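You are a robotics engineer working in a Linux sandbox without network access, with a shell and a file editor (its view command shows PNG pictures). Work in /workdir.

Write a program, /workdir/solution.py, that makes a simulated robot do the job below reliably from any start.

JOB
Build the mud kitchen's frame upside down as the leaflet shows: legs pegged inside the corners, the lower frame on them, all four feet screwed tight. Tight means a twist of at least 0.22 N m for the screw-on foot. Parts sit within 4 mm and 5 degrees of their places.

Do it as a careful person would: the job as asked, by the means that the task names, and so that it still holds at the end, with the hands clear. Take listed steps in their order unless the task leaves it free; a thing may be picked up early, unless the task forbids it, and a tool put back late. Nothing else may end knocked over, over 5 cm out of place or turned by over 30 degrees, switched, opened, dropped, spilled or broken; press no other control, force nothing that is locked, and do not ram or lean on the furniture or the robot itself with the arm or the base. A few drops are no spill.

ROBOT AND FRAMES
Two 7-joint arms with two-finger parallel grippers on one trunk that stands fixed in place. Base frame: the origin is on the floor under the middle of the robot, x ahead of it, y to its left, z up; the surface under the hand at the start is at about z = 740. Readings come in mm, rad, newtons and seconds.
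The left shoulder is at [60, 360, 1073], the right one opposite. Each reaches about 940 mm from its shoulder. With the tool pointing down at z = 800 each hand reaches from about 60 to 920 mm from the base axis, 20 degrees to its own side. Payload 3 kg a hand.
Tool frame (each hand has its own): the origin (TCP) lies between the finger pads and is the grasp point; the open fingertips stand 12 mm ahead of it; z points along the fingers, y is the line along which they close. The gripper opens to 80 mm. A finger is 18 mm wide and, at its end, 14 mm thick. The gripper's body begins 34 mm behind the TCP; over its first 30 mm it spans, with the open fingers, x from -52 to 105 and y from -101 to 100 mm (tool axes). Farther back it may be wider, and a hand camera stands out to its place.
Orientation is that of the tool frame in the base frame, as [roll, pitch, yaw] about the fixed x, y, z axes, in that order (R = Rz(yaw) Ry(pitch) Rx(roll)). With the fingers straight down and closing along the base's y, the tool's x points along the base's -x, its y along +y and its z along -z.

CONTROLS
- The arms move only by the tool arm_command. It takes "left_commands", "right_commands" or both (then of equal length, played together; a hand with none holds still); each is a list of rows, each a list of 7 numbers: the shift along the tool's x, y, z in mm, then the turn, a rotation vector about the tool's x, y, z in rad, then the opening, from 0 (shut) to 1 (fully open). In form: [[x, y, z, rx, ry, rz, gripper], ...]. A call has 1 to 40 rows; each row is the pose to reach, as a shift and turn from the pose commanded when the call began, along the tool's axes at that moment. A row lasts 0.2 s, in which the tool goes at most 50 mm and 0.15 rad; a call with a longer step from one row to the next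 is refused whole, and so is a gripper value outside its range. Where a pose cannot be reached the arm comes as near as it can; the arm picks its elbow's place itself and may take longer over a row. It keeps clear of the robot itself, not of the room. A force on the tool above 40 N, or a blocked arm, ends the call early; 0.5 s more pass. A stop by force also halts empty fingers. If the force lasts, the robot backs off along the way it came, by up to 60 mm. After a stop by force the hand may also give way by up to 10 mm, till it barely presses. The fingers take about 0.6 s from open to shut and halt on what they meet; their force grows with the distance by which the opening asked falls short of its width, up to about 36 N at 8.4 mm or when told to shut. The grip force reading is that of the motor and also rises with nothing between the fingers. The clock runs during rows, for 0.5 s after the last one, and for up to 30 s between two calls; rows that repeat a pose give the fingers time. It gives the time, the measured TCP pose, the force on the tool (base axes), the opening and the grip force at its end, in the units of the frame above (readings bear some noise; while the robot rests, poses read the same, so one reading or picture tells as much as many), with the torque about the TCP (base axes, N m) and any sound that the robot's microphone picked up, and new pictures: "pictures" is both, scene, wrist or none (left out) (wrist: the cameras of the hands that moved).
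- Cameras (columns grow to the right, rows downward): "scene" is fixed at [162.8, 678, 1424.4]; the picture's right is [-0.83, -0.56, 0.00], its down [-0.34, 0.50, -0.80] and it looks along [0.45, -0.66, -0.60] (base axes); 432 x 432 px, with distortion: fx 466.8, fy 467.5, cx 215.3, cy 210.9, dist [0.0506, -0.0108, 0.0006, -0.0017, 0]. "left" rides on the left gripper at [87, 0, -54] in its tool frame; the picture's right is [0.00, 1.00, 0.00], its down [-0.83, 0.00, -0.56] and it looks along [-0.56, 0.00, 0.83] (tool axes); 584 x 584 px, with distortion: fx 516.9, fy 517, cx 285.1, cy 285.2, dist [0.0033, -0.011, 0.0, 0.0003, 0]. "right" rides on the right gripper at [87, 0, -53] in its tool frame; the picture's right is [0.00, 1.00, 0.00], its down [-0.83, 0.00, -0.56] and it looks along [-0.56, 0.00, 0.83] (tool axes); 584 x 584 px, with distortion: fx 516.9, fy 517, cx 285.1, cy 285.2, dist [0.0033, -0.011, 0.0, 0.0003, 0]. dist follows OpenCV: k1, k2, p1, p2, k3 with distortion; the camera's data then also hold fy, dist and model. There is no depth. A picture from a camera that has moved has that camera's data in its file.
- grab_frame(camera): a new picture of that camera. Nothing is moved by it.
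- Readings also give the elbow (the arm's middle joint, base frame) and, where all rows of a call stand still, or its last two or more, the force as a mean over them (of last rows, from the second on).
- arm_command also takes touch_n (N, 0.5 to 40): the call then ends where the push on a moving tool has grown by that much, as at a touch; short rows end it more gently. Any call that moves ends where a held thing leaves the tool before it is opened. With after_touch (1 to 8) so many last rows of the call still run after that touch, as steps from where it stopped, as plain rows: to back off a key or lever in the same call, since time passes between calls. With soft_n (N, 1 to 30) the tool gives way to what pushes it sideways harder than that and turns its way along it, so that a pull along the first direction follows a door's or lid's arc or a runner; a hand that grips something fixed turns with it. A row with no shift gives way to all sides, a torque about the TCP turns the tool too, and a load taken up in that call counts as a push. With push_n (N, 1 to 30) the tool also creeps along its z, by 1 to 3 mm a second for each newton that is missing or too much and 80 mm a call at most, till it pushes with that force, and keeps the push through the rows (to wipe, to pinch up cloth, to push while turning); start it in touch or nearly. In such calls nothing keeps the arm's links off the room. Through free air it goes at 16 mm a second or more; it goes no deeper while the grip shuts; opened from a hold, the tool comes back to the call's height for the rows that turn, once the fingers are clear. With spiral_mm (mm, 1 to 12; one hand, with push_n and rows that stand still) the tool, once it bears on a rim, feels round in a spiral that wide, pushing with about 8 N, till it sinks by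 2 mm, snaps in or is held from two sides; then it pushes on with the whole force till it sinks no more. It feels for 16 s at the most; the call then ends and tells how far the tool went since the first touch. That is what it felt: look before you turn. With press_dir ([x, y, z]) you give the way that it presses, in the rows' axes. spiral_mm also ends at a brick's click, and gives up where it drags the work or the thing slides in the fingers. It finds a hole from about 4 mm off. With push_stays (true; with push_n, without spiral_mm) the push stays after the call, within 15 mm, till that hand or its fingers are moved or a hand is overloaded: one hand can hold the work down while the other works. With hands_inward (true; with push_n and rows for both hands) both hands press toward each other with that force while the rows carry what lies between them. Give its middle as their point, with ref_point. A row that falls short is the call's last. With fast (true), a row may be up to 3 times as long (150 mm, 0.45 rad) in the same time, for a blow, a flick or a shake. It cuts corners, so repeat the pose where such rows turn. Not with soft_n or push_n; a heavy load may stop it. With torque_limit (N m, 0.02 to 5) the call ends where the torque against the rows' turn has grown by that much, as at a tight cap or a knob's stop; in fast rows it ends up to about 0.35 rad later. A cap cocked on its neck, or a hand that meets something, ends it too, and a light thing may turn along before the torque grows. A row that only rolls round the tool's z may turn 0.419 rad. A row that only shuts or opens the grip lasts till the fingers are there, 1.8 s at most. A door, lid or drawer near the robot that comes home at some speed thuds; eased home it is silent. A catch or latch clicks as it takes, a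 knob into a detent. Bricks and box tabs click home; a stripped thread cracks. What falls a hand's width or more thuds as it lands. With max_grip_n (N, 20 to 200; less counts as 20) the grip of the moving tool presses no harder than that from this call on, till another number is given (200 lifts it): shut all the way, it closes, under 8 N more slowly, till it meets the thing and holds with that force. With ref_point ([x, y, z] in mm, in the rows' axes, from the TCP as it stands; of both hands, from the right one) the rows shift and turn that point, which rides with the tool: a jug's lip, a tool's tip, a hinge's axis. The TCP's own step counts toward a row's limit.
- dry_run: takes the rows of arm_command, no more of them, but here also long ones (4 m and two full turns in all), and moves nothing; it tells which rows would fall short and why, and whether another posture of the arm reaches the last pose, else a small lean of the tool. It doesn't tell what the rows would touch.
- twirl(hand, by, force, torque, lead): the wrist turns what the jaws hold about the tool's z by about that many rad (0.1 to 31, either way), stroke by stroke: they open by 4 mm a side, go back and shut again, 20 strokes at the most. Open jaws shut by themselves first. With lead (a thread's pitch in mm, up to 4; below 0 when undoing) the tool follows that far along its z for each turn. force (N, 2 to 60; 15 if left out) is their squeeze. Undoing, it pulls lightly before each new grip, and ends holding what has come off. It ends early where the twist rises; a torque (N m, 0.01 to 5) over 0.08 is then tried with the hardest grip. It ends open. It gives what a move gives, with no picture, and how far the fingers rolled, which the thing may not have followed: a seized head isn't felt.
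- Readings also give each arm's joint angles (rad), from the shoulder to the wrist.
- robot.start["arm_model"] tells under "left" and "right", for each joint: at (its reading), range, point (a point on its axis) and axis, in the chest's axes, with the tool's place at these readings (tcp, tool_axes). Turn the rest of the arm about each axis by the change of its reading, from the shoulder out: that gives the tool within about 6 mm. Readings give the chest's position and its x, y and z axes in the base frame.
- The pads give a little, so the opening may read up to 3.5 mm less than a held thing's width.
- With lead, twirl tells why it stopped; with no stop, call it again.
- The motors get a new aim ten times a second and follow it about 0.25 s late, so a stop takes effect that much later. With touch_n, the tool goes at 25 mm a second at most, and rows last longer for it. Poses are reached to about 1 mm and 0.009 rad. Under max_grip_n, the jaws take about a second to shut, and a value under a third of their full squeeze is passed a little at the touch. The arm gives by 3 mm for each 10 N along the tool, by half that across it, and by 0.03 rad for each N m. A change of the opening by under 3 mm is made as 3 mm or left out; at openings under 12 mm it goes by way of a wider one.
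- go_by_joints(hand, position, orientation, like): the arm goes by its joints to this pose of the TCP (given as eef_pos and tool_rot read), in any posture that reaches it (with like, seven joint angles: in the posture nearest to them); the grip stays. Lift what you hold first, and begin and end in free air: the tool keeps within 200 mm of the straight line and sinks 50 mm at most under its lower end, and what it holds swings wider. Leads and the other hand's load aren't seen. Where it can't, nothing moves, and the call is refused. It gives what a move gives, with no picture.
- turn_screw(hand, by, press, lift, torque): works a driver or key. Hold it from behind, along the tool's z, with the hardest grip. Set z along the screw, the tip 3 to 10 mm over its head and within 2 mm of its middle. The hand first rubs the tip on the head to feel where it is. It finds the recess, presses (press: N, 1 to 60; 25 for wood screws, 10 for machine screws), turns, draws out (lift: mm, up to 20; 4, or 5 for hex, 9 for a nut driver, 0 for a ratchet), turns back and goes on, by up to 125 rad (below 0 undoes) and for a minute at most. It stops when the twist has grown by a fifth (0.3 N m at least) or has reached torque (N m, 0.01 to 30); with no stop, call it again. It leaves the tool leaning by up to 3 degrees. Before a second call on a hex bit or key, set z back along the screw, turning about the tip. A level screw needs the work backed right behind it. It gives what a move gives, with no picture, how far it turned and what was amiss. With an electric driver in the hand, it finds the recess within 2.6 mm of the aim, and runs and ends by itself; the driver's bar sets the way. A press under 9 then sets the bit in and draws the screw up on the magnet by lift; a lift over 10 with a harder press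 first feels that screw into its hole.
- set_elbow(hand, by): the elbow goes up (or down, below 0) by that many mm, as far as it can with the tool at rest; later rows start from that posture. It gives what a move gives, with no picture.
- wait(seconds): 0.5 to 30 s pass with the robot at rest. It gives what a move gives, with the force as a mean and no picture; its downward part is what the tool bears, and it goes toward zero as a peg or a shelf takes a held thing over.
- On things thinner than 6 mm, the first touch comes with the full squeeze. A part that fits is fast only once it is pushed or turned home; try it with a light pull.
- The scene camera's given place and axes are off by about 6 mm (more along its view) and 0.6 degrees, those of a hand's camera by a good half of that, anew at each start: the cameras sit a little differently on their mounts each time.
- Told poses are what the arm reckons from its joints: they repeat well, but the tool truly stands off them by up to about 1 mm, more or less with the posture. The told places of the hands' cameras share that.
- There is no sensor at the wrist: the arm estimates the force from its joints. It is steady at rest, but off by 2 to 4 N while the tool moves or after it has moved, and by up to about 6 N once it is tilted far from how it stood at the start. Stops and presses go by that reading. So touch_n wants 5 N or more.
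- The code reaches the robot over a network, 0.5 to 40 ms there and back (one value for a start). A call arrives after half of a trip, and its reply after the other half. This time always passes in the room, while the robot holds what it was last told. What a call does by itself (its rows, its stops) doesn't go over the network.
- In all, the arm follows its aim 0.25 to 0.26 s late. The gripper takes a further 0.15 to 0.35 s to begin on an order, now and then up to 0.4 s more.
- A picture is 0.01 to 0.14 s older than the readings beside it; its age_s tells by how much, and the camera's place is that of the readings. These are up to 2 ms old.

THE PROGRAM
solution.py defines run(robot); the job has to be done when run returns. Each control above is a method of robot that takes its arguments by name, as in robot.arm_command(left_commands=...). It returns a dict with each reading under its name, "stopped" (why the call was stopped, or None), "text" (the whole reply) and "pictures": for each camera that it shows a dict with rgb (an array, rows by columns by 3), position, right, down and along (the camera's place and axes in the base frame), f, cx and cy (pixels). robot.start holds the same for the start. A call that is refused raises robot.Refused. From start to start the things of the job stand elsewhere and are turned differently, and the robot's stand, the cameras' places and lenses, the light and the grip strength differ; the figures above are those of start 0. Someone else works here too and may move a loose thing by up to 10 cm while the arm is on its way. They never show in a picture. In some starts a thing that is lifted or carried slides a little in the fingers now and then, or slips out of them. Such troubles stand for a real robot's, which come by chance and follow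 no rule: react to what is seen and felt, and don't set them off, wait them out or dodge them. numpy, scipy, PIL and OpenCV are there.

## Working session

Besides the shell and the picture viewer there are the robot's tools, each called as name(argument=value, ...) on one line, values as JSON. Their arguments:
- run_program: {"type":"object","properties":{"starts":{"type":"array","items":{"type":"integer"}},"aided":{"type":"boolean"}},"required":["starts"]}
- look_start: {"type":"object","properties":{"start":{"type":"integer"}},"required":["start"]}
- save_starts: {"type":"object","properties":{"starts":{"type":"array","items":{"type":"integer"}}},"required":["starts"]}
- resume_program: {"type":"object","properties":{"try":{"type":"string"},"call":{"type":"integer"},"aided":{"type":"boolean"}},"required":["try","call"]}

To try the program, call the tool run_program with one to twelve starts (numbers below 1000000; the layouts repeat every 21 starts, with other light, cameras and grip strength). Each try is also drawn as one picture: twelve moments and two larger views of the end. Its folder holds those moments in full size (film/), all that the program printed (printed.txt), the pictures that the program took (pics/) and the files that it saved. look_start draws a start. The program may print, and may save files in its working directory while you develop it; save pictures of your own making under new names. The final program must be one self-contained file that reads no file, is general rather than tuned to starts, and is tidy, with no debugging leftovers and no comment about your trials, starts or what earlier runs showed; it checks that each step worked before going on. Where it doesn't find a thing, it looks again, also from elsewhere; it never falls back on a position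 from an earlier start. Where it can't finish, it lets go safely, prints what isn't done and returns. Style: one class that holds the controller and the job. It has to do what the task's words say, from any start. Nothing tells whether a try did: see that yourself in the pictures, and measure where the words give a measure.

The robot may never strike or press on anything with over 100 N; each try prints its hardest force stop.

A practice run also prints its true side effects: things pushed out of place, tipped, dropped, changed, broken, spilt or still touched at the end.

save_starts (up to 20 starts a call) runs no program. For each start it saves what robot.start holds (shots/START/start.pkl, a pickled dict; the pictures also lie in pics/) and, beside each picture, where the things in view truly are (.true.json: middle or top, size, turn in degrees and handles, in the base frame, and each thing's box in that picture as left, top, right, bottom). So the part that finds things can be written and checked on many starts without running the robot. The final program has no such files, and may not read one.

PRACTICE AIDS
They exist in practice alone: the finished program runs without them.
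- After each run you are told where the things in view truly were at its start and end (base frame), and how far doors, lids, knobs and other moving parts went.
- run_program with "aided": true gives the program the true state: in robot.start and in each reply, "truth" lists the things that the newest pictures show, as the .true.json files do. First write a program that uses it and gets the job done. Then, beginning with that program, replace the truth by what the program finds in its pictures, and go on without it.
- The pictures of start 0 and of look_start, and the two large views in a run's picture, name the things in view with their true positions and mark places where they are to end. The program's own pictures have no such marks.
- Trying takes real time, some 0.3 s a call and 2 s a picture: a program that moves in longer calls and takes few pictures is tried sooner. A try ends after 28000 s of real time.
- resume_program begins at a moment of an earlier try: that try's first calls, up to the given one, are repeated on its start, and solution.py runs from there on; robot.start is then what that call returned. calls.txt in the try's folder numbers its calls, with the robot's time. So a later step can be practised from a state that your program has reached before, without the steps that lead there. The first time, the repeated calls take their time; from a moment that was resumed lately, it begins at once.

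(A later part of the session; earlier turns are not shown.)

```bash
cd /workdir && sed -n 1680,2080p solution.py
```

```text
                    self.put_down(hand, part.origin)
                elif self.gripping(hand):
                    self.shift(hand, (TABLE - self.tool(hand)[0][2]) * Z, step=5, touch_n=8)
                    self.let_go(hand)
            if self.held[hand]:
                self.parts.remove(part)
                self.held[hand] = None
            p, R = self.tool(hand)
            if p[2] < TABLE + 260:
                self.set_jaws(hand, min(self.width(hand) + 12, 80))
                self.shift(hand, -40 * R[:, 2], step=20)
                twist = np.clip(self.posture(hand, p, R).twist, *(self.twist_range(hand) + (0.5, -0.5)))
                self.travel(hand, *self.upright(hand, np.r_[p[:2], TABLE + 300], twist))

    def drag(self, part, press, spot):
        """Presses the shut fingers on the part, slides it to the spot, and checks that it has come along."""
        hand = press.hand
        self.attempt = part, hand, press.index
        self.opening[hand] = 0
        self.recheck(part, self.hover(hand, *pose_in(part, press.p, press.R)))
        p, R = pose_in(part, press.p, press.R)
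        self.go(hand, p - 30 * R[:, 2], R)
        self.move(hand, p - 8 * R[:, 2], R, step=12)
        self.move(hand, p + 6 * R[:, 2], R, step=3, touch_n=6)
        self.shift(hand, (spot.p - part.p) * (1, 1, 0), step=6, push_n=10)
        self.draw_off(hand, 0, 50)
        part.p = spot.p
        self.recheck(part, self.hover(hand, *pose_in(part, press.p, press.R)))

    def relocate(self, plan):
        """Takes a part or the frame to the planned spot."""
        if not plan.way:
            self.drag(plan.part, plan.press, plan.spot)
            return
        part, hand, spot = plan.part, plan.way.hand, plan.spot
        frame_way = list(zip(*self.frame_way(spot)))[1:]
        self.pick(part, plan.way.first or plan.way)
        if plan.way.first:
            self.hand_over(plan.way)
            part.origin = spot
        if part is self.frame:
            self.carry(hand, frame_way, 42)
            self.check_load(hand)
        else:
            self.bring(hand, spot.p + 30 * Z, spot.R)
        self.put_down(hand, spot)
        if part is self.frame:
            self.work_pose = self.frame

    # ---------------------------------------------------------------- fitting the parts

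    def see_frame(self, view):
        """Measures the frame's place anew, if the view shows the frame."""
        seated = [seat.part for seat in self.seats if seat.part]
        held = [part for part in self.held.values() if part]
        others, (p, R) = seated + held + self.loose('leg'), (self.frame.p, self.frame.R)
        if len(self.visible_edges(view, self.frame, others)[0]) < 4:
            return
        for reaches, play in ((8, 5, 3, 2), 3), ((24, 16, 10, 6, 3, 2), 10):
            self.frame.p, self.frame.R = p, R
            self.fit([self.frame], [view], [[play, play, 0.1, 0.0005, 0.0005, play / 300]], reaches, others)
            self.settle()
            if self.frame.quality > 0.6:
                return
        moved = np.linalg.norm(self.frame.p - p) + 180 * np.linalg.norm(turn_of(R.T @ self.frame.R))
        if self.frame.quality < 0.45 or moved > 6:
            raise Setback("the frame isn't where it was")

    def turn_at(self, hand, seat, rises=(0, 60)):
        """Of the turns in which the held part fills its seat, the one that suits the arm best; in the frame's axes."""
        def comfort(R):
            poses = [self.tool_for(hand, *pose_in(self.frame, seat.p + rise * Z, R)) for rise in rises]
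            postures = [self.posture(hand, *pose) for pose in poses]
            return min(min(posture.slack, 30) - abs(posture.twist) for posture in postures)
        return max(seat.R @ seat.alike, key=comfort)

    def fit_leg(self, hand, seat):
        """Leans the leg, feels its low corner into a corner of the socket, and stands it up on the way down."""
        leg, R = self.held[hand], self.turn_at(hand, seat)

        def leaning(corner, lean, inset, height):
            tilt = turn(np.cross(Z, corner) * lean * DEG)
            low = seat.p * (1, 1, 0) + corner * (15.5 - inset) + (FRAME_TOP + height) * Z
            return pose_in(self.frame, low - tilt @ corner * 15, tilt @ R)

        def comfort(corner):
            p, facing = self.tool_for(hand, *leaning(corner, 12, 4.5, 22))
            return min(self.posture(hand, p, facing).slack, 60) + min(self.room(hand, p[None], facing[None])[0], 15)

        def straighten(corner):
            self.check_load(hand)
            self.carry(hand, [leaning(corner, 0, 0.5, leg.p[2] - TABLE - FRAME_TOP + 1)], 4, touch_n=12)

        for corner in sorted((np.array([x, y, 0]) for x in (1, -1) for y in (1, -1)), key=comfort, reverse=True)[:3]:
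            self.see_frame(self.bring(hand, *leaning(corner, 12, 4.5, 22)))
            self.carry(hand, [leaning(corner, 12, 4.5, 4)], 20)
            steps = (12, 4.5, -3.3), (12, -5, -3.3), (12, -5, -7), (8, -4, -9), (4, -3, -12), (0, -1, -18)
            stopped = self.carry(hand, [leaning(corner, *step) for step in steps], 4, touch_n=12)
            for _ in range(3):
                if stopped:
                    straighten(corner)
                stopped = self.carry(hand, [leaning(corner, 0, 0.5, -59)], 5, touch_n=8)
                if leg.p[2] < TABLE + FRAME_FLOOR + 4:
                    self.let_go(hand, 70)
                    return
                if leg.p[2] > TABLE + FRAME_TOP - 8:
                    break
            straighten(corner)
            self.shift(hand, (TABLE + FRAME_TOP + 22 - leg.p[2]) * Z, step=10)
        raise Setback("the leg doesn't go into its socket")

    def fit_peg(self, hand, seat):
        """Feels the peg's tip into its hole, slides it most of the way in and lets go."""
        peg, inward = self.held[hand], seat.R[:, 0]

        def out_by(gap, up=0.0, side=0.0):
            return pose_in(self.frame, seat.p - gap * inward + (0, side, up), seat.R)

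        def gap():
            return (out_by(0)[0] - peg.p) @ self.frame.R @ inward

        for offset in PEG_PROBES:
            self.see_frame(self.bring(hand, *out_by(PEG_SHAFT + 16, up=70)))
            self.carry(hand, [out_by(PEG_SHAFT + 16, *offset)], 30)
            self.carry(hand, [out_by(PEG_SHAFT + 5, *offset)], 10)
            self.carry(hand, [out_by(PEG_SHAFT - 10, *offset)], 3, touch_n=6)
            self.see_frame(self.check_load(hand))
            if peg.R[:, 0] @ self.frame.R @ inward < np.cos(7 * DEG):
                raise Setback('the peg has turned in the fingers')
            if gap() < PEG_SHAFT - 5:
                break
            self.carry(hand, [out_by(PEG_SHAFT + 16, *offset)], 10)
        else:
            raise Setback("the peg doesn't find its hole")
        for _ in range(3):
            if not self.carry(hand, [out_by(13)], 4, touch_n=6):
                break
        self.set_jaws(hand, GRASPS['peg'].opening)
        self.held[hand] = None
        self.shift(hand, self.frame.R @ inward * -42, step=20)

    def push_peg(self, hand, seat):
        """Pushes the peg home with the shut fingers."""
        inward, R = self.frame.R @ seat.R[:, 0], self.frame.R @ seat.R @ aim(0, 20 * DEG)
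        home = pose_in(self.frame, seat.p + 8 * Z, seat.R)[0] - (PEG_HEAD + 13) * inward
        self.opening[hand] = 0
        self.go(hand, home - 45 * inward, R)
        self.move(hand, home - 18 * inward, R, step=6)
        self.move(hand, home + 3 * inward, R, step=3, touch_n=15)
        self.shift(hand, -30 * inward, step=15)

    def fit_rail(self, hand, seat):
        """Sets the rail, sloping a little, first on the stud under the camera and then on the far one."""
        rail, half = self.held[hand], RAIL_HALF[seat.kind] - 15
        middle, level = pose_in(self.frame, seat.p, self.turn_at(hand, seat))
        end = np.sign(rail.in_hand[1][0, 0])
        near, far = (np.array([side * end * half, 0, -9 * (seat.kind == 'long rail')]) for side in (1, -1))
        sloping = level @ turn(Y * end * 10 / (2 * half))

        def set_on(hole, point):
            return point - sloping @ hole, sloping

        def engages(hole, tip):
            self.carry(hand, [set_on(hole, tip + 4 * Z)], 10)
            miss = (tip - rail.p - rail.R @ hole) * (1, 1, 0)
            if np.linalg.norm(miss) > 0.6:
                self.shift(hand, miss)
            self.shift(hand, (tip - rail.p - rail.R @ hole - 7 * Z) * Z, step=3, touch_n=6)
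            self.check_load(hand)
            return (rail.p + rail.R @ hole - tip)[2] < -3.5

        tip = middle + level @ (end * half, 0, FRAME_FLOOR + LEG_TIP - RAIL_LEVEL)
        for probe in PROBES[[0, 0, 1, 2, 3, 4]]:
            tip = self.stud_tip(self.bring(hand, *set_on(near, tip + level @ (end * 22, 30, 22))), tip)
            self.carry(hand, [set_on(near, tip + 12 * Z)], 20)
            if engages(near, tip + level @ probe):
                break
            self.shift(hand, 25 * Z, step=10)
        else:
            raise Setback(f"the {rail.kind} doesn't find the first stud")
        if not any(engages(far, tip + level @ (probe - 2 * end * half * X)) for probe in PROBES):
            raise Setback(f"the {rail.kind} doesn't find the second stud")
        self.carry(hand, [(rail.p - 4 * Z, level)], 4, touch_n=7)
        height = self.tool(hand)[0][2] + middle[2] - rail.p[2] - 1
        if not any(self.rub_down(hand, seat, height, reach) for reach in (1.8, 3.5, 5.5)):
            raise Setback(f"the {rail.kind} doesn't go all the way down")
        self.let_go(hand)

    def rub_down(self, hand, seat, height, reach):
        """Presses a rail down, working its shoulders past the other rails' edges. Tells whether it got that low."""
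        start = self.tool(hand)[0]
        along, outward = self.frame.R @ seat.R[:, 0], self.frame.R @ unit(seat.p * (1, 1, 0))
        for side in (0, 1, -1, 0) if seat.kind == 'short rail' else (0, 0):
            place = (start + reach * side * along + abs(side) * outward)[:2]
            self.move(hand, np.r_[place, max(height, self.tool(hand)[0][2] - 2)], step=2)
            self.move(hand, np.r_[place, height], step=3, touch_n=7)
        return self.tool(hand)[0][2] < height + 3

    def fit_foot(self, hand, seat):
        """Turns the foot onto its stud till a light pull shows that the thread has it, and runs it well down."""
        foot = self.held[hand]
        tip = pose_in(self.frame, seat.p * (1, 1, 0) + (FRAME_FLOOR + LEG_TIP) * Z, seat.R)[0]
        facing = self.upright(hand, tip + 15 * Z, self.twist_range(hand)[0] + 0.8)[1]
        R = turn(Z * heading(facing @ foot.in_hand[1][:, 0]))

        def catches(point):
            self.carry(hand, [(point + 12 * Z, turn(Z * heading(foot.R[:, 0])))], 25)
            self.wind_back(hand)
            wound = turn(Z * heading(foot.R[:, 0]))
            self.carry(hand, [(point + 3 * Z, wound)], 10)
            unloaded = self.force(hand)
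            self.carry(hand, [(point - 12 * Z, wound)], 2, touch_n=5)
            self.shift(hand, -1.2 * Z)
            self.roll(hand, STROKE, THREAD_PITCH)
            if self.resists_pull(hand, unloaded):
                return True
            self.wind_back(hand)
            return False

        for probes in PROBES[:1], PROBES[:5], PROBES:
            tip = self.stud_tip(self.bring(hand, tip + 22 * Z - 45 * facing[:, 0], R), tip)
            if any(catches(tip + facing @ probe) for probe in probes):
                break
            self.shift(hand, 20 * Z, step=10)
        else:
            raise Setback("the foot doesn't catch on its stud")
        self.held[hand], seat.part = None, foot
        for _ in range(5):
            self.set_jaws(hand, 45)
            self.wind_back(hand)
            self.grip_foot(hand, 20)
            self.roll(hand, STROKE, THREAD_PITCH)
        self.set_jaws(hand, 45)

    def resists_pull(self, hand, unloaded):
        """Pulls lightly upward, and tells whether what the hand holds stays behind. If so, it eases off again."""
        low = self.tool(hand)[0][2]
        for pull in (9, 3, 3, 3):
            self.shift(hand, pull * Z, step=3)
            if (unloaded - self.force(hand))[2] > 6:
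                self.shift(hand, -7.5 * Z, step=3)
                return True
            if self.tool(hand)[0][2] > low + 10:
                break
        return False

    def grip_foot(self, hand, force):
        self.set_jaws(hand, 0, max_grip_n=force)
        if abs(self.width(hand) - GRASPS['foot'].widths[0]) > 4:
            raise Setback("the foot isn't on its stud")

    def twist(self, hand):
        """Turns the tool a short step in the tightening direction, and returns the twist that it then bears."""
        self.roll(hand, 0.04)
        return self.now[hand + '_ft_torque'][2]

    def snug(self, hand):
        """Turns the foot with the hardest grip, and returns the highest twist that it bore for some steps on end."""
        self.set_jaws(hand, 50)
        self.wind_back(hand)
        idle = np.mean([self.twist(hand) for _ in range(5)])
        self.grip_foot(hand, 200)
        readings, borne = [self.twist(hand) for _ in range(3)], 0.0
        while len(readings) < 18 and borne < FOOT_TWIST + 0.12:
            readings.append(self.twist(hand))
            borne = max(borne, np.mean(readings[-4:]) - idle)
        self.set_jaws(hand, 50)
        return borne

    def tighten(self, hand, seat):
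        """Turns the foot on till it is measured to bear the twist asked for, and lifts the hand off."""
        p = pose_in(self.frame, seat.p + 16 * Z, seat.R)[0]
        if np.linalg.norm(self.tool(hand)[0] - p) > 20:
            p = p + self.inspect(hand, seat) * (1, 1, 0)
            self.opening[hand] = 50
            self.go(hand, *self.upright(hand, p + 40 * Z, 0))
            self.move(hand, p, step=8, touch_n=10)
        for _ in range(3):
            self.wind_back(hand)
            self.grip_foot(hand, 200)
            self.take(self.robot.twirl(hand=hand, by=12.0, lead=THREAD_PITCH, force=20, torque=FOOT_TWIST))
            if tight := self.snug(hand) > FOOT_TWIST:
                break
        self.shift(hand, 50 * Z, step=25)
        if not tight:
            raise Setback("the foot doesn't get tight")

    def inspect(self, hand, seat):
        """Looks at a fitted part, and returns how far it is off its place."""
        p, R = pose_in(self.frame, seat.p, seat.R)
        self.opening[hand] = 80
        target = p + (120 if seat.kind == 'leg' else 0) * Z
        view = self.look_at(hand, target, 280, (-30, -20) if seat.kind == 'peg' else (0, -15, 10))
        self.see_frame(view)
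        p, R = pose_in(self.frame, seat.p, seat.R)
        outs = (0, 6, 13, 25) if seat.kind == 'peg' else (0,)
        tries = [Record(kind=seat.kind, p=p - out * R[:, 0], R=R) for out in outs]
        for tried in tries:
            self.fit([tried], [view], [[3, 3, 3, 0.02, 0.02, 0.02]], (8, 5, 3, 2),
                     [part for part in self.parts if part is not seat.part])
        best = max(tries, key=lambda tried: tried.quality)
        if best.quality < LEAST_QUALITY[seat.kind]:
            raise Setback(f"the {seat.kind} isn't in its place")
        return best.p - p

    def finish(self, seat):
        """Brings a part that sits in its seat all the way home, and checks that it is."""
        seat.tries += 1
        if seat.kind == 'peg':
            self.push_peg(seat.hand, seat)
        if seat.kind == 'foot':
            self.tighten(seat.hand, seat)
        offset = self.inspect(seat.hand, seat)
        seat.done = seat.kind != 'peg' or offset @ self.frame.R @ seat.R[:, 0] > -2.2

    # ---------------------------------------------------------------- the job

    def next_righting(self, kind):
        """How to deal with a fallen part that is of this kind or in the frame's way; None if there is nothing to do."""
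        fallen = [part for part in self.loose(kind) + self.in_the_way(self.work_pose) if self.astray(part)]
        pairs = self.outlook() if fallen else []
        return first_of(self.retrieval(pair.part, pair.hands) for pair in pairs if pair.part in fallen)

    def fit_next(self, kind):
        pairs = self.pairings(kind, self.frame)
        if not pairs:
            raise Setback(f'a {kind} is missing')
        ready = [pair for pair in pairs if pair.way]
        if not ready:
            plan = (first_of(self.parking(pair.part, pair.hands) for pair in pairs)
                    or first_of(self.retrieval(pair.part, pair.hands) for pair in pairs))
            if not plan:
                raise Setback(f'no {kind} can be taken')
            self.relocate(plan)
            return
        pair = max(ready, key=lambda pair: pair.part.p[0] if kind == 'leg' else pair.way.ease)
        hand, seat = pair.way.hand, pair.seat
        if 'rail' in kind:
            middle = pose_in(self.frame, seat.p, seat.R)[0]
            self.see_frame(self.look_at(hand, middle, 300, (-10, -25, 5)))
        self.pick(pair.part, pair.way)
        seat.hand, seat.tries = hand, 0
        {'leg': self.fit_leg, 'peg': self.fit_peg, 'foot': self.fit_foot}.get(kind, self.fit_rail)(hand, seat)
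        seat.part = pair.part
        self.settle()

    def next_step(self):
        """Does what comes next. Tells whether there was anything left to do."""
        unfinished = [seat for seat in self.seats if seat.part and not seat.done and seat.tries < MOST_TRIES]
        kinds = [kind for kind in ORDER if self.open_seats(kind)]
        if unfinished:
            self.finish(unfinished[0])
        elif not kinds:
            return False
        elif plan := self.next_righting(kinds[0]):
            self.relocate(plan)
        elif not self.sited:
            self.choose_work_pose()
        elif plan := kinds[0] == 'leg' and self.next_clearing():
            self.relocate(plan)
        elif self.work_pose is not self.frame:
            raise Setback("the frame's way can't be cleared")
        else:
            self.fit_next(kinds[0])
        return True

    def build(self):
        """Works step by step. It looks the table over at first, after each setback and at the end."""
        unsure, stalls = True, 0
        for _ in range(MOST_STEPS):
            try:
                if unsure:
                    self.free_hands()
                    self.survey()
                self.attempt = None
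                worked = self.next_step()
                if unsure and not worked:
                    break
                unsure, stalls = not worked, 0
            except (Setback, self.robot.Refused) as setback:
                print(f'setback: {setback}')
                self.failures.append(self.attempt)
                unsure, stalls = True, stalls + 1
                if len(self.failures) > MOST_SETBACKS or stalls > MOST_STALLS:
                    break
        self.withdraw()

    def withdraw(self):
        """Lets go of all, takes the hands away and tells what isn't done."""
        for _ in range(2):
            with contextlib.suppress(Setback, self.robot.Refused):
                self.free_hands()
                for hand in HANDS:
                    self.go_home(hand)
        left = [f"{count} of {COUNT[kind]} for '{kind}'" for kind in ORDER
                if (count := sum(seat.kind == kind and not seat.done for seat in self.seats))]
        print('not done: ' + ', '.join(left) if left else 'done')


def run(robot):
    Builder(robot).build()
```

```bash
cd /workdir && cp solution.py bak/final_051.py && rm -rf bak/src_051 && cp -r src bak/src_051 && md5sum solution.py
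```

```text
7d1e6941cc60ab913fb6ea73c7b3bb21  solution.py
```

run_program(starts=[97,98,99,100,101,102,103,104,105,106,107,108])

```text
start 97: the program ran to its end; ended at 1193 s after 745 calls; force stops 0; side effects: none; picture: runs/051_start97/film.png
truly, at the start (base frame, mm): upturned top frame middle [625.0, 50.0, 773.0], turned -90.0 degrees; pine leg middle [806.0, 195.0, 839.0], turned -98.0 degrees; red locking peg middle [474.0, 369.0, 751.0], turned 3.0 degrees; pine leg middle [796.0, -12.0, 839.0], turned -157.0 degrees; red locking peg middle [460.0, -193.0, 751.0], turned -10.0 degrees; pine leg middle [700.0, -223.0, 839.0], turned 75.0 degrees; red locking peg middle [636.0, -204.0, 751.0], turned 10.0 degrees; pine leg middle [712.0, 267.0, 839.0], turned -42.0 degrees; red locking peg middle [452.0, 225.0, 751.0], turned -18.0 degrees; long lower rail middle [673.0, 512.0, 749.0], turned -16.0 degrees; short lower rail middle [708.0, 388.0, 749.0], turned 11.0 degrees; long lower rail middle [618.0, -383.0, 749.0], turned -3.0 degrees; short lower rail middle [565.0, -322.0, 749.0], turned 1.0 degrees; screw-on foot middle [824.0, 87.0, 750.0], turned 6.0 degrees; screw-on foot middle [840.0, -198.0, 750.0], turned -39.0 degrees; screw-on foot middle [821.0, -92.0, 750.0], turned -102.0 degrees
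truly, at the end (base frame, mm): upturned top frame middle [622.0, 49.0, 773.0], turned -90.0 degrees; pine leg middle [709.0, 198.0, 850.0], turned -92.0 degrees; red locking peg middle [709.0, 216.0, 780.0], turned 171.0 degrees; pine leg middle [712.0, -99.0, 850.0], turned -92.0 degrees; red locking peg middle [535.0, -118.0, 780.0], turned 172.0 degrees; pine leg middle [535.0, -100.0, 850.0], turned 88.0 degrees; red locking peg middle [712.0, -117.0, 780.0], turned 171.0 degrees; pine leg middle [533.0, 197.0, 850.0], turned -91.0 degrees; red locking peg middle [532.0, 215.0, 780.0], turned 171.0 degrees; long lower rail middle [711.0, 48.0, 929.0], turned -89.0 degrees; short lower rail middle [621.0, 197.0, 929.0], turned 0.0 degrees; long lower rail middle [534.0, 49.0, 929.0], turned -89.0 degrees; short lower rail middle [623.0, -100.0, 929.0], turned -180.0 degrees; screw-on foot middle [709.0, 198.0, 948.0], turned 63.0 degrees; screw-on foot middle [712.0, -99.0, 948.0], turned 151.0 degrees; screw-on foot middle [535.0, -101.0, 948.0], turned -39.0 degrees
done

start 98: the program ran to its end; ended at 1208 s after 739 calls; force stops 0; side effects: none; picture: runs/051_start98/film.png
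truly, at the start (base frame, mm): upturned top frame middle [620.0, -64.0, 773.0], turned -84.0 degrees; pine leg middle [819.0, 94.0, 839.0], turned 19.0 degrees; red locking peg middle [477.0, 238.0, 751.0], turned -35.0 degrees; pine leg middle [804.0, -312.0, 839.0], turned 101.0 degrees; red locking peg middle [488.0, -332.0, 751.0], turned -15.0 degrees; pine leg middle [938.0, -306.0, 839.0], turned -131.0 degrees; red locking peg middle [611.0, -332.0, 751.0], turned -21.0 degrees; pine leg middle [809.0, 175.0, 839.0], turned -88.0 degrees; red locking peg middle [590.0, 222.0, 751.0], turned -18.0 degrees; long lower rail middle [610.0, 379.0, 749.0], turned -1.0 degrees; short lower rail middle [676.0, 313.0, 749.0], turned 3.0 degrees; long lower rail middle [574.0, -560.0, 749.0], turned 28.0 degrees; short lower rail middle [543.0, -405.0, 749.0], turned 180.0 degrees; screw-on foot middle [639.0, 486.0, 750.0], turned 115.0 degrees; screw-on foot middle [816.0, -199.0, 750.0], turned -132.0 degrees; screw-on foot middle [687.0, -305.0, 750.0], turned -127.0 degrees
truly, at the end (base frame, mm): upturned top frame middle [598.0, -60.0, 773.0], turned -100.0 degrees; pine leg middle [711.0, 70.0, 849.0], turned -102.0 degrees; red locking peg middle [541.0, 119.0, 780.0], turned -1.0 degrees; pine leg middle [485.0, -191.0, 850.0], turned 78.0 degrees; red locking peg middle [482.0, -209.0, 780.0], turned 161.0 degrees; pine leg middle [659.0, -222.0, 850.0], turned 78.0 degrees; red locking peg middle [656.0, -240.0, 780.0], turned 161.0 degrees; pine leg middle [537.0, 101.0, 849.0], turned -102.0 degrees; red locking peg middle [715.0, 88.0, 780.0], turned -2.0 degrees; long lower rail middle [511.0, -46.0, 929.0], turned -100.0 degrees; short lower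 rail middle [624.0, 85.0, 929.0], turned -10.0 degrees; long lower rail middle [685.0, -77.0, 929.0], turned 80.0 degrees; short lower rail middle [572.0, -207.0, 929.0], turned 170.0 degrees; screw-on foot middle [711.0, 70.0, 948.0], turned 133.0 degrees; screw-on foot middle [659.0, -222.0, 948.0], turned 98.0 degrees; screw-on foot middle [485.0, -191.0, 948.0], turned 64.0 degrees
setback: the peg isn't between the fingers as it should be
done

start 99: the program ran to its end; ended at 1288 s after 792 calls; force stops 0; side effects: none; picture: runs/051_start99/film.png
truly, at the start (base frame, mm): upturned top frame middle [633.0, -114.0, 773.0], turned -94.0 degrees; pine leg middle [555.0, 334.0, 839.0], turned -81.0 degrees; red locking peg middle [465.0, 186.0, 751.0], turned 5.0 degrees; pine leg middle [725.0, -342.0, 839.0], turned 163.0 degrees; red locking peg middle [459.0, -420.0, 751.0], turned -11.0 degrees; pine leg middle [834.0, -382.0, 839.0], turned -118.0 degrees; red locking peg middle [503.0, -360.0, 751.0], turned -10.0 degrees; pine leg middle [804.0, 61.0, 839.0], turned -168.0 degrees; red locking peg middle [558.0, 135.0, 751.0], turned -4.0 degrees; long lower rail middle [820.0, 332.0, 749.0], turned 2.0 degrees; short lower rail middle [669.0, 231.0, 749.0], turned 167.0 degrees; long lower rail middle [639.0, -542.0, 749.0], turned 179.0 degrees; short lower rail middle [589.0, -651.0, 749.0], turned 29.0 degrees; screw-on foot middle [847.0, 217.0, 750.0], turned 89.0 degrees; screw-on foot middle [446.0, -102.0, 750.0], turned -42.0 degrees; screw-on foot middle [739.0, -466.0, 750.0], turned 94.0 degrees
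truly, at the end (base frame, mm): upturned top frame middle [634.0, -115.0, 773.0], turned -95.0 degrees; pine leg middle [558.0, 40.0, 850.0], turned -97.0 degrees; red locking peg middle [560.0, 58.0, 780.0], turned 5.0 degrees; pine leg middle [533.0, -256.0, 849.0], turned 83.0 degrees; red locking peg middle [532.0, -274.0, 780.0], turned 166.0 degrees; pine leg middle [709.0, -271.0, 850.0], turned 83.0 degrees; red locking peg middle [708.0, -289.0, 780.0], turned 5.0 degrees; pine leg middle [734.0, 25.0, 850.0], turned 83.0 degrees; red locking peg middle [736.0, 43.0, 780.0], turned 5.0 degrees; long lower rail middle [545.0, -109.0, 929.0], turned -95.0 degrees; short lower rail middle [646.0, 32.0, 929.0], turned 175.0 degrees; long lower rail middle [722.0, -124.0, 929.0], turned -95.0 degrees; short lower rail middle [621.0, -264.0, 929.0], turned -5.0 degrees; screw-on foot middle [734.0, 25.0, 948.0], turned 164.0 degrees; screw-on foot middle [533.0, -256.0, 948.0], turned 148.0 degrees; screw-on foot middle [709.0, -271.0, 949.0], turned -73.0 degrees
setback: a short rail isn't where it was
setback: the long rail sits badly in the fingers
done

start 100: the program ran to its end; ended at 1056 s after 651 calls; force stops 0; side effects: none; picture: runs/051_start100/film.png
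truly, at the start (base frame, mm): upturned top frame middle [579.0, -84.0, 773.0], turned -95.0 degrees; pine leg middle [487.0, 146.0, 839.0], turned -52.0 degrees; red locking peg middle [402.0, 199.0, 751.0], turned -11.0 degrees; pine leg middle [537.0, -528.0, 839.0], turned -151.0 degrees; red locking peg middle [407.0, -264.0, 751.0], turned -25.0 degrees; pine leg middle [476.0, -542.0, 839.0], turned -22.0 degrees; red locking peg middle [512.0, -336.0, 751.0], turned -29.0 degrees; pine leg middle [825.0, 302.0, 839.0], turned 153.0 degrees; red locking peg middle [573.0, 202.0, 751.0], turned 15.0 degrees; long lower rail middle [551.0, 335.0, 749.0], turned 3.0 degrees; short lower rail middle [509.0, 477.0, 749.0], turned -145.0 degrees; long lower rail middle [785.0, -400.0, 749.0], turned -94.0 degrees; short lower rail middle [577.0, -459.0, 749.0], turned -8.0 degrees; screw-on foot middle [781.0, 57.0, 750.0], turned -97.0 degrees; screw-on foot middle [389.0, -142.0, 750.0], turned 89.0 degrees; screw-on foot middle [617.0, -397.0, 750.0], turned 89.0 degrees
truly, at the end (base frame, mm): upturned top frame middle [577.0, -82.0, 773.0], turned -96.0 degrees; red locking peg middle [505.0, 92.0, 780.0], turned 4.0 degrees; pine leg middle [651.0, -239.0, 850.0], turned -98.0 degrees; red locking peg middle [473.0, -239.0, 780.0], turned 4.0 degrees; pine leg middle [475.0, -222.0, 850.0], turned 83.0 degrees; red locking peg middle [649.0, -256.0, 780.0], turned 4.0 degrees; red locking peg middle [681.0, 75.0, 780.0], turned 166.0 degrees; short lower rail middle [591.0, 66.0, 929.0], turned 174.0 degrees; long lower rail middle [665.0, -92.0, 929.0], turned -96.0 degrees; short lower rail middle [563.0, -230.0, 929.0], turned -6.0 degrees; screw-on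 foot middle [680.0, 57.0, 948.0], turned -61.0 degrees; screw-on foot middle [651.0, -239.0, 948.0], turned -106.0 degrees
done

start 101: the program ran to its end; ended at 1255 s after 786 calls; force stops 0; side effects: none; picture: runs/051_start101/film.png
truly, at the start (base frame, mm): upturned top frame middle [649.0, -60.0, 773.0], turned -162.0 degrees; pine leg middle [785.0, 159.0, 839.0], turned 147.0 degrees; red locking peg middle [474.0, 202.0, 751.0], turned -24.0 degrees; pine leg middle [729.0, -295.0, 839.0], turned 132.0 degrees; red locking peg middle [488.0, -331.0, 751.0], turned -5.0 degrees; pine leg middle [691.0, -623.0, 839.0], turned 92.0 degrees; red locking peg middle [550.0, -383.0, 751.0], turned -12.0 degrees; pine leg middle [636.0, 146.0, 839.0], turned -2.0 degrees; red locking peg middle [565.0, 181.0, 751.0], turned 17.0 degrees; long lower rail middle [652.0, 401.0, 749.0], turned -170.0 degrees; short lower rail middle [558.0, 321.0, 749.0], turned -1.0 degrees; long lower rail middle [680.0, -573.0, 749.0], turned -1.0 degrees; short lower rail middle [535.0, -486.0, 749.0], turned 4.0 degrees; screw-on foot middle [636.0, 234.0, 750.0], turned 67.0 degrees; screw-on foot middle [641.0, -346.0, 750.0], turned -95.0 degrees; screw-on foot middle [551.0, -294.0, 750.0], turned 25.0 degrees
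truly, at the end (base frame, mm): upturned top frame middle [638.0, -41.0, 773.0], turned 110.0 degrees; pine leg middle [671.0, 129.0, 850.0], turned 108.0 degrees; red locking peg middle [498.0, 85.0, 780.0], turned -169.0 degrees; pine leg middle [772.0, -150.0, 850.0], turned 108.0 degrees; red locking peg middle [612.0, -228.0, 780.0], turned 29.0 degrees; pine leg middle [606.0, -211.0, 850.0], turned 108.0 degrees; red locking peg middle [778.0, -168.0, 780.0], turned 29.0 degrees; pine leg middle [505.0, 68.0, 850.0], turned 108.0 degrees; red locking peg middle [664.0, 145.0, 780.0], turned -169.0 degrees; long lower rail middle [722.0, -10.0, 929.0], turned -70.0 degrees; short lower rail middle [588.0, 98.0, 929.0], turned 20.0 degrees; long lower rail middle [555.0, -72.0, 929.0], turned -70.0 degrees; short lower rail middle [689.0, -180.0, 929.0], turned 20.0 degrees; screw-on foot middle [505.0, 69.0, 948.0], turned 162.0 degrees; screw-on foot middle [772.0, -150.0, 948.0], turned 80.0 degrees; screw-on foot middle [606.0, -211.0, 948.0], turned 17.0 degrees
setback: the foot isn't between the fingers as it should be
setback: the long rail sits badly in the fingers
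setback: the long rail isn't where it was
done

start 102: the program ran to its end; ended at 1149 s after 704 calls; force stops 0; side effects: none; picture: runs/051_start102/film.png
truly, at the start (base frame, mm): upturned top frame middle [646.0, -115.0, 773.0], turned 177.0 degrees; pine leg middle [625.0, 225.0, 839.0], turned -84.0 degrees; red locking peg middle [470.0, 214.0, 751.0], turned -51.0 degrees; pine leg middle [620.0, -335.0, 839.0], turned -133.0 degrees; red locking peg middle [451.0, -326.0, 751.0], turned -8.0 degrees; pine leg middle [850.0, -289.0, 839.0], turned 129.0 degrees; red locking peg middle [541.0, -306.0, 751.0], turned -3.0 degrees; pine leg middle [714.0, 107.0, 839.0], turned 76.0 degrees; red locking peg middle [540.0, 127.0, 751.0], turned -21.0 degrees; long lower rail middle [784.0, 232.0, 749.0], turned 95.0 degrees; short lower rail middle [608.0, 361.0, 749.0], turned 88.0 degrees; long lower rail middle [766.0, -600.0, 749.0], turned -168.0 degrees; short lower rail middle [682.0, -480.0, 749.0], turned 19.0 degrees; screw-on foot middle [476.0, 409.0, 750.0], turned -130.0 degrees; screw-on foot middle [817.0, -356.0, 750.0], turned -65.0 degrees; screw-on foot middle [735.0, -312.0, 750.0], turned -115.0 degrees
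truly, at the end (base frame, mm): upturned top frame middle [560.0, -23.0, 773.0], turned 100.0 degrees; pine leg middle [448.0, 109.0, 850.0], turned -82.0 degrees; pine leg middle [497.0, -184.0, 850.0], turned -83.0 degrees; red locking peg middle [500.0, -202.0, 780.0], turned 19.0 degrees; pine leg middle [672.0, -155.0, 850.0], turned 98.0 degrees; red locking peg middle [675.0, -172.0, 780.0], turned -179.0 degrees; pine leg middle [622.0, 138.0, 850.0], turned 98.0 degrees; red locking peg middle [619.0, 156.0, 780.0], turned -179.0 degrees; long lower rail middle [648.0, -7.0, 929.0], turned 100.0 degrees; short lower rail middle [536.0, 124.0, 929.0], turned 10.0 degrees; long lower rail middle [472.0, -39.0, 929.0], turned -81.0 degrees; short lower rail middle [584.0, -170.0, 929.0], turned 10.0 degrees; screw-on foot middle [448.0, 109.0, 948.0], turned -118.0 degrees; screw-on foot middle [672.0, -155.0, 948.0], turned 108.0 degrees; screw-on foot middle [497.0, -184.0, 948.0], turned 66.0 degrees; screw-on foot middle [622.0, 138.0, 948.0], turned -114.0 degrees
done

start 103: the program ran to its end; ended at 1110 s after 681 calls; force stops 0; side effects: none; picture: runs/051_start103/film.png
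truly, at the start (base frame, mm): upturned top frame middle [596.0, -38.0, 773.0], turned -133.0 degrees; pine leg middle [635.0, 466.0, 839.0], turned -63.0 degrees; red locking peg middle [402.0, 245.0, 751.0], turned -13.0 degrees; pine leg middle [727.0, -397.0, 839.0], turned -32.0 degrees; red locking peg middle [400.0, -350.0, 751.0], turned -17.0 degrees; pine leg middle [787.0, -410.0, 839.0], turned 83.0 degrees; red locking peg middle [517.0, -314.0, 751.0], turned -20.0 degrees; pine leg middle [786.0, 265.0, 839.0], turned -82.0 degrees; red locking peg middle [519.0, 247.0, 751.0], turned -4.0 degrees; long lower rail middle [596.0, 390.0, 749.0], turned 1.0 degrees; short lower rail middle [556.0, 331.0, 749.0], turned -2.0 degrees; long lower rail middle [608.0, -556.0, 749.0], turned 157.0 degrees; short lower rail middle [525.0, -434.0, 749.0], turned 1.0 degrees; screw-on foot middle [572.0, 452.0, 750.0], turned 74.0 degrees; screw-on foot middle [595.0, -327.0, 750.0], turned -87.0 degrees; screw-on foot middle [668.0, -407.0, 750.0], turned 172.0 degrees
truly, at the end (base frame, mm): upturned top frame middle [598.0, -1.0, 773.0], turned -89.0 degrees; pine leg middle [507.0, 145.0, 850.0], turned -91.0 degrees; red locking peg middle [506.0, 163.0, 780.0], turned 10.0 degrees; pine leg middle [513.0, -152.0, 850.0], turned 89.0 degrees; red locking peg middle [514.0, -170.0, 780.0], turned 173.0 degrees; pine leg middle [690.0, -148.0, 850.0], turned 89.0 degrees; red locking peg middle [689.0, -166.0, 780.0], turned 10.0 degrees; pine leg middle [683.0, 149.0, 850.0], turned -90.0 degrees; red locking peg middle [684.0, 167.0, 780.0], turned 10.0 degrees; long lower rail middle [687.0, -1.0, 929.0], turned 91.0 degrees; short lower rail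 middle [595.0, 147.0, 929.0], turned 1.0 degrees; long lower rail middle [510.0, -4.0, 929.0], turned -89.0 degrees; short lower rail middle [602.0, -150.0, 929.0], turned 1.0 degrees; screw-on foot middle [507.0, 146.0, 948.0], turned 98.0 degrees; screw-on foot middle [513.0, -152.0, 948.0], turned 93.0 degrees; screw-on foot middle [690.0, -148.0, 948.0], turned -5.0 degrees
done

start 104: the program ran to its end; ended at 1388 s after 857 calls; force stops 0; side effects: none; picture: runs/051_start104/film.png
truly, at the start (base frame, mm): upturned top frame middle [619.0, -43.0, 773.0], turned -110.0 degrees; pine leg middle [721.0, 259.0, 839.0], turned 109.0 degrees; red locking peg middle [479.0, 276.0, 751.0], turned -26.0 degrees; pine leg middle [621.0, -367.0, 839.0], turned -86.0 degrees; red locking peg middle [476.0, -362.0, 751.0], turned 20.0 degrees; pine leg middle [703.0, -291.0, 839.0], turned -71.0 degrees; red locking peg middle [548.0, -353.0, 751.0], turned -8.0 degrees; pine leg middle [918.0, 105.0, 839.0], turned -150.0 degrees; red locking peg middle [533.0, 231.0, 751.0], turned -11.0 degrees; long lower rail middle [614.0, 450.0, 749.0], turned 155.0 degrees; short lower rail middle [654.0, 320.0, 749.0], turned -5.0 degrees; long lower rail middle [592.0, -571.0, 749.0], turned 12.0 degrees; short lower rail middle [612.0, -454.0, 749.0], turned 3.0 degrees; screw-on foot middle [843.0, 205.0, 750.0], turned -55.0 degrees; screw-on foot middle [836.0, -202.0, 750.0], turned -110.0 degrees; screw-on foot middle [801.0, -326.0, 750.0], turned -128.0 degrees
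truly, at the end (base frame, mm): upturned top frame middle [616.0, -44.0, 773.0], turned -111.0 degrees; pine leg middle [587.0, 127.0, 850.0], turned 67.0 degrees; red locking peg middle [593.0, 144.0, 780.0], turned 151.0 degrees; pine leg middle [480.0, -150.0, 850.0], turned -113.0 degrees; red locking peg middle [473.0, -168.0, 780.0], turned -11.0 degrees; pine leg middle [645.0, -214.0, 850.0], turned -113.0 degrees; red locking peg middle [638.0, -231.0, 780.0], turned -12.0 degrees; pine leg middle [752.0, 63.0, 850.0], turned 67.0 degrees; red locking peg middle [758.0, 80.0, 780.0], turned 150.0 degrees; long lower rail middle [534.0, -11.0, 929.0], turned 69.0 degrees; short lower rail middle [669.0, 96.0, 929.0], turned 159.0 degrees; long lower rail middle [699.0, -75.0, 929.0], turned 69.0 degrees; short lower rail middle [563.0, -181.0, 929.0], turned -21.0 degrees; screw-on foot middle [752.0, 63.0, 949.0], turned 6.0 degrees; screw-on foot middle [645.0, -214.0, 948.0], turned 75.0 degrees; screw-on foot middle [480.0, -150.0, 948.0], turned 34.0 degrees
setback: the leg isn't between the fingers as it should be
setback: the long rail sits badly in the fingers
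done

start 105: the program ran to its end; ended at 1256 s after 640 calls; force stops 0; side effects: fr leg2 on the floor; picture: runs/051_start105/film.png
truly, at the start (base frame, mm): upturned top frame middle [685.0, -171.0, 773.0], turned -80.0 degrees; pine leg middle [697.0, 98.0, 839.0], turned -18.0 degrees; red locking peg middle [474.0, 74.0, 751.0], turned -4.0 degrees; pine leg middle [781.0, -468.0, 839.0], turned -64.0 degrees; red locking peg middle [475.0, -414.0, 751.0], turned -15.0 degrees; pine leg middle [510.0, -527.0, 839.0], turned -164.0 degrees; red locking peg middle [499.0, -314.0, 751.0], turned -13.0 degrees; pine leg middle [545.0, 367.0, 839.0], turned -10.0 degrees; red locking peg middle [536.0, 115.0, 751.0], turned -11.0 degrees; long lower rail middle [639.0, 277.0, 749.0], turned 0.0 degrees; short lower rail middle [536.0, 217.0, 749.0], turned -176.0 degrees; long lower rail middle [594.0, -588.0, 749.0], turned 0.0 degrees; short lower rail middle [582.0, -675.0, 749.0], turned 2.0 degrees; screw-on foot middle [784.0, 143.0, 750.0], turned -59.0 degrees; screw-on foot middle [655.0, -490.0, 750.0], turned 143.0 degrees; screw-on foot middle [486.0, -231.0, 750.0], turned -150.0 degrees
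truly, at the end (base frame, mm): upturned top frame middle [679.0, -78.0, 773.0], turned -90.0 degrees; pine leg middle [768.0, 69.0, 849.0], turned -90.0 degrees; red locking peg middle [474.0, 74.0, 751.0], turned -4.0 degrees; pine leg middle [767.0, -227.0, 849.0], turned -90.0 degrees; red locking peg middle [475.0, -414.0, 751.0], turned -15.0 degrees; pine leg middle [55.0, -506.0, 15.0], turned -44.0 degrees; red locking peg middle [499.0, -314.0, 751.0], turned -13.0 degrees; pine leg middle [591.0, 70.0, 849.0], turned -90.0 degrees; red locking peg middle [536.0, 115.0, 751.0], turned -11.0 degrees; long lower rail middle [639.0, 277.0, 749.0], turned 0.0 degrees; short lower rail middle [536.0, 217.0, 749.0], turned -176.0 degrees; long lower rail middle [594.0, -588.0, 749.0], turned 0.0 degrees; short lower rail middle [582.0, -675.0, 749.0], turned 2.0 degrees; screw-on foot middle [750.0, 421.0, 750.0], turned -59.0 degrees; screw-on foot middle [655.0, -490.0, 750.0], turned 143.0 degrees; screw-on foot middle [486.0, -231.0, 750.0], turned -150.0 degrees
setback: the leg isn't between the fingers as it should be
setback: a leg is missing
setback: a leg is missing
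setback: a leg is missing
setback: a leg is missing
setback: a leg is missing
not done: 1 of 4 for 'leg', 4 of 4 for 'peg', 2 of 2 for 'long rail', 2 of 2 for 'short rail', 4 of 4 for 'foot'

start 106: the program ran to its end; ended at 1301 s after 792 calls; force stops 0; side effects: none; picture: runs/051_start106/film.png
truly, at the start (base frame, mm): upturned top frame middle [750.0, -12.0, 773.0], turned 0.0 degrees; pine leg middle [688.0, 146.0, 839.0], turned 56.0 degrees; red locking peg middle [570.0, 377.0, 751.0], turned -38.0 degrees; pine leg middle [783.0, -271.0, 839.0], turned -88.0 degrees; red locking peg middle [557.0, -210.0, 751.0], turned -25.0 degrees; pine leg middle [757.0, -197.0, 839.0], turned -36.0 degrees; red locking peg middle [652.0, -240.0, 751.0], turned -2.0 degrees; pine leg middle [716.0, 277.0, 839.0], turned -89.0 degrees; red locking peg middle [582.0, 250.0, 751.0], turned -20.0 degrees; long lower rail middle [943.0, 415.0, 749.0], turned -140.0 degrees; short lower rail middle [843.0, 170.0, 749.0], turned -2.0 degrees; long lower rail middle [700.0, -445.0, 749.0], turned -155.0 degrees; short lower rail middle [665.0, -322.0, 749.0], turned 1.0 degrees; screw-on foot middle [688.0, 346.0, 750.0], turned -96.0 degrees; screw-on foot middle [835.0, -191.0, 750.0], turned 105.0 degrees; screw-on foot middle [520.0, -109.0, 750.0], turned 148.0 degrees
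truly, at the end (base frame, mm): upturned top frame middle [643.0, 17.0, 773.0], turned -70.0 degrees; pine leg middle [675.0, 187.0, 850.0], turned 108.0 degrees; red locking peg middle [670.0, 203.0, 780.0], turned 29.0 degrees; pine leg middle [777.0, -93.0, 849.0], turned -72.0 degrees; red locking peg middle [617.0, -170.0, 780.0], turned -169.0 degrees; pine leg middle [610.0, -153.0, 850.0], turned 108.0 degrees; red locking peg middle [783.0, -110.0, 780.0], turned 29.0 degrees; pine leg middle [509.0, 126.0, 850.0], turned -72.0 degrees; red locking peg middle [504.0, 143.0, 780.0], turned 29.0 degrees; long lower rail middle [726.0, 48.0, 929.0], turned 110.0 degrees; short lower rail middle [592.0, 157.0, 929.0], turned 20.0 degrees; long lower rail middle [560.0, -12.0, 929.0], turned -70.0 degrees; short lower rail middle [694.0, -122.0, 929.0], turned -160.0 degrees; screw-on foot middle [675.0, 187.0, 948.0], turned -38.0 degrees; screw-on foot middle [777.0, -93.0, 948.0], turned -58.0 degrees; screw-on foot middle [610.0, -153.0, 948.0], turned -91.0 degrees
done

start 107: the program ran to its end; ended at 1138 s after 713 calls; force stops 0; side effects: none; picture: runs/051_start107/film.png
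truly, at the start (base frame, mm): upturned top frame middle [630.0, 76.0, 773.0], turned 171.0 degrees; pine leg middle [655.0, 365.0, 839.0], turned -15.0 degrees; red locking peg middle [459.0, 305.0, 751.0], turned -17.0 degrees; pine leg middle [462.0, -109.0, 839.0], turned 154.0 degrees; red locking peg middle [449.0, -258.0, 751.0], turned -10.0 degrees; pine leg middle [520.0, -136.0, 839.0], turned 134.0 degrees; red locking peg middle [607.0, -245.0, 751.0], turned -40.0 degrees; pine leg middle [781.0, 315.0, 839.0], turned -150.0 degrees; red locking peg middle [526.0, 310.0, 751.0], turned -8.0 degrees; long lower rail middle [671.0, 522.0, 749.0], turned 6.0 degrees; short lower rail middle [544.0, 437.0, 749.0], turned 8.0 degrees; long lower rail middle [643.0, -479.0, 749.0], turned -27.0 degrees; short lower rail middle [594.0, -344.0, 749.0], turned -6.0 degrees; screw-on foot middle [600.0, 282.0, 750.0], turned -153.0 degrees; screw-on foot middle [610.0, -158.0, 750.0], turned 178.0 degrees; screw-on foot middle [800.0, -115.0, 750.0], turned 101.0 degrees
truly, at the end (base frame, mm): upturned top frame middle [618.0, 62.0, 773.0], turned 109.0 degrees; pine leg middle [487.0, 175.0, 850.0], turned -73.0 degrees; red locking peg middle [481.0, 191.0, 780.0], turned -170.0 degrees; pine leg middle [582.0, -107.0, 849.0], turned 107.0 degrees; red locking peg middle [587.0, -124.0, 780.0], turned 28.0 degrees; pine leg middle [750.0, -50.0, 849.0], turned -73.0 degrees; red locking peg middle [755.0, -67.0, 780.0], turned 28.0 degrees; pine leg middle [655.0, 231.0, 850.0], turned 107.0 degrees; red locking peg middle [649.0, 248.0, 780.0], turned -170.0 degrees; long lower rail middle [702.0, 90.0, 929.0], turned 109.0 degrees; short lower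 rail middle [571.0, 203.0, 929.0], turned 18.0 degrees; long lower rail middle [535.0, 35.0, 929.0], turned 109.0 degrees; short lower rail middle [666.0, -78.0, 929.0], turned 19.0 degrees; screw-on foot middle [487.0, 175.0, 948.0], turned -43.0 degrees; screw-on foot middle [582.0, -107.0, 948.0], turned -22.0 degrees; screw-on foot middle [750.0, -50.0, 948.0], turned -61.0 degrees
done

start 108: the program ran to its end; ended at 1555 s after 972 calls; force stops 0; side effects: none; picture: runs/051_start108/film.png
truly, at the start (base frame, mm): upturned top frame middle [667.0, -97.0, 773.0], turned -139.0 degrees; pine leg middle [943.0, 193.0, 839.0], turned -121.0 degrees; red locking peg middle [460.0, 191.0, 751.0], turned -8.0 degrees; pine leg middle [675.0, -410.0, 839.0], turned 164.0 degrees; red locking peg middle [461.0, -414.0, 751.0], turned -30.0 degrees; pine leg middle [523.0, -541.0, 839.0], turned 28.0 degrees; red locking peg middle [545.0, -369.0, 751.0], turned 9.0 degrees; pine leg middle [805.0, 165.0, 839.0], turned -108.0 degrees; red locking peg middle [519.0, 189.0, 751.0], turned 2.0 degrees; long lower rail middle [625.0, 327.0, 749.0], turned -1.0 degrees; short lower rail middle [601.0, 272.0, 749.0], turned 2.0 degrees; long lower rail middle [691.0, -641.0, 749.0], turned 171.0 degrees; short lower rail middle [608.0, -463.0, 749.0], turned 0.0 degrees; screw-on foot middle [815.0, 264.0, 750.0], turned 16.0 degrees; screw-on foot middle [889.0, -349.0, 750.0], turned 176.0 degrees; screw-on foot middle [764.0, -535.0, 750.0], turned -131.0 degrees
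truly, at the end (base frame, mm): upturned top frame middle [602.0, -37.0, 773.0], turned -81.0 degrees; pine leg middle [665.0, 124.0, 850.0], turned -83.0 degrees; red locking peg middle [487.0, 113.0, 780.0], turned -178.0 degrees; pine leg middle [714.0, -169.0, 849.0], turned -82.0 degrees; red locking peg middle [543.0, -217.0, 780.0], turned -179.0 degrees; pine leg middle [539.0, -198.0, 849.0], turned 97.0 degrees; red locking peg middle [716.0, -187.0, 780.0], turned 18.0 degrees; red locking peg middle [662.0, 141.0, 780.0], turned -179.0 degrees; long lower rail middle [689.0, -21.0, 929.0], turned -80.0 degrees; short lower rail middle [578.0, 110.0, 929.0], turned 9.0 degrees; long lower rail middle [515.0, -50.0, 929.0], turned -80.0 degrees; short lower rail middle [626.0, -182.0, 929.0], turned -171.0 degrees; screw-on foot middle [665.0, 124.0, 948.0], turned 76.0 degrees; screw-on foot middle [539.0, -198.0, 948.0], turned 79.0 degrees; screw-on foot middle [714.0, -169.0, 948.0], turned 35.0 degrees
setback: the leg isn't between the fingers as it should be
setback: the foot isn't between the fingers as it should be
setback: the short rail sits badly in the fingers
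setback: the short rail sits badly in the fingers
setback: the short rail sits badly in the fingers
done
```

```bash
cd /workdir && cat mont2.py && ls runs/051_start105 && wc -l runs/051_start105/calls.txt && grep -n -i "left the tool\|thud\|slip\|sound\|stopped" runs/051_start105/calls.txt | head -20; sed -n 1,5p runs/051_start105/calls.txt | cut -c1-300
```

```text
# mont2.py run n0 n1 : montage of the program's own pictures
import sys,glob,cv2,numpy as np
d=glob.glob(f'/workdir/runs/0{sys.argv[1]}')[0]
fs=[f for f in sorted(glob.glob(d+'/pics/*.png')) if int(sys.argv[2])<=int(f.split('/')[-1].split('_')[0])<=int(sys.argv[3])]
k=int(sys.argv[4]) if len(sys.argv)>4 else 300
ims=[]
for f in fs:
    im=cv2.resize(cv2.imread(f),(k,k),interpolation=cv2.INTER_AREA); cv2.putText(im,f.split('/')[-1][:-4],(3,15),0,.5,(0,255,255),1); ims.append(im)
c=1500//k
while len(ims)%c: ims.append(np.zeros_like(ims[0]))
cv2.imwrite('/workdir/tmp/a.png',np.vstack([np.hstack(ims[i:i+c]) for i in range(0,len(ims),c)]))
calls.txt
film
film.png
pics
printed.txt
solution.py
640 runs/051_start105/calls.txt
1 2.3 s arm_command
2 6.1 s arm_command
3 9.9 s arm_command
4 9.9 s grab_frame
5 11.7 s arm_command
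```

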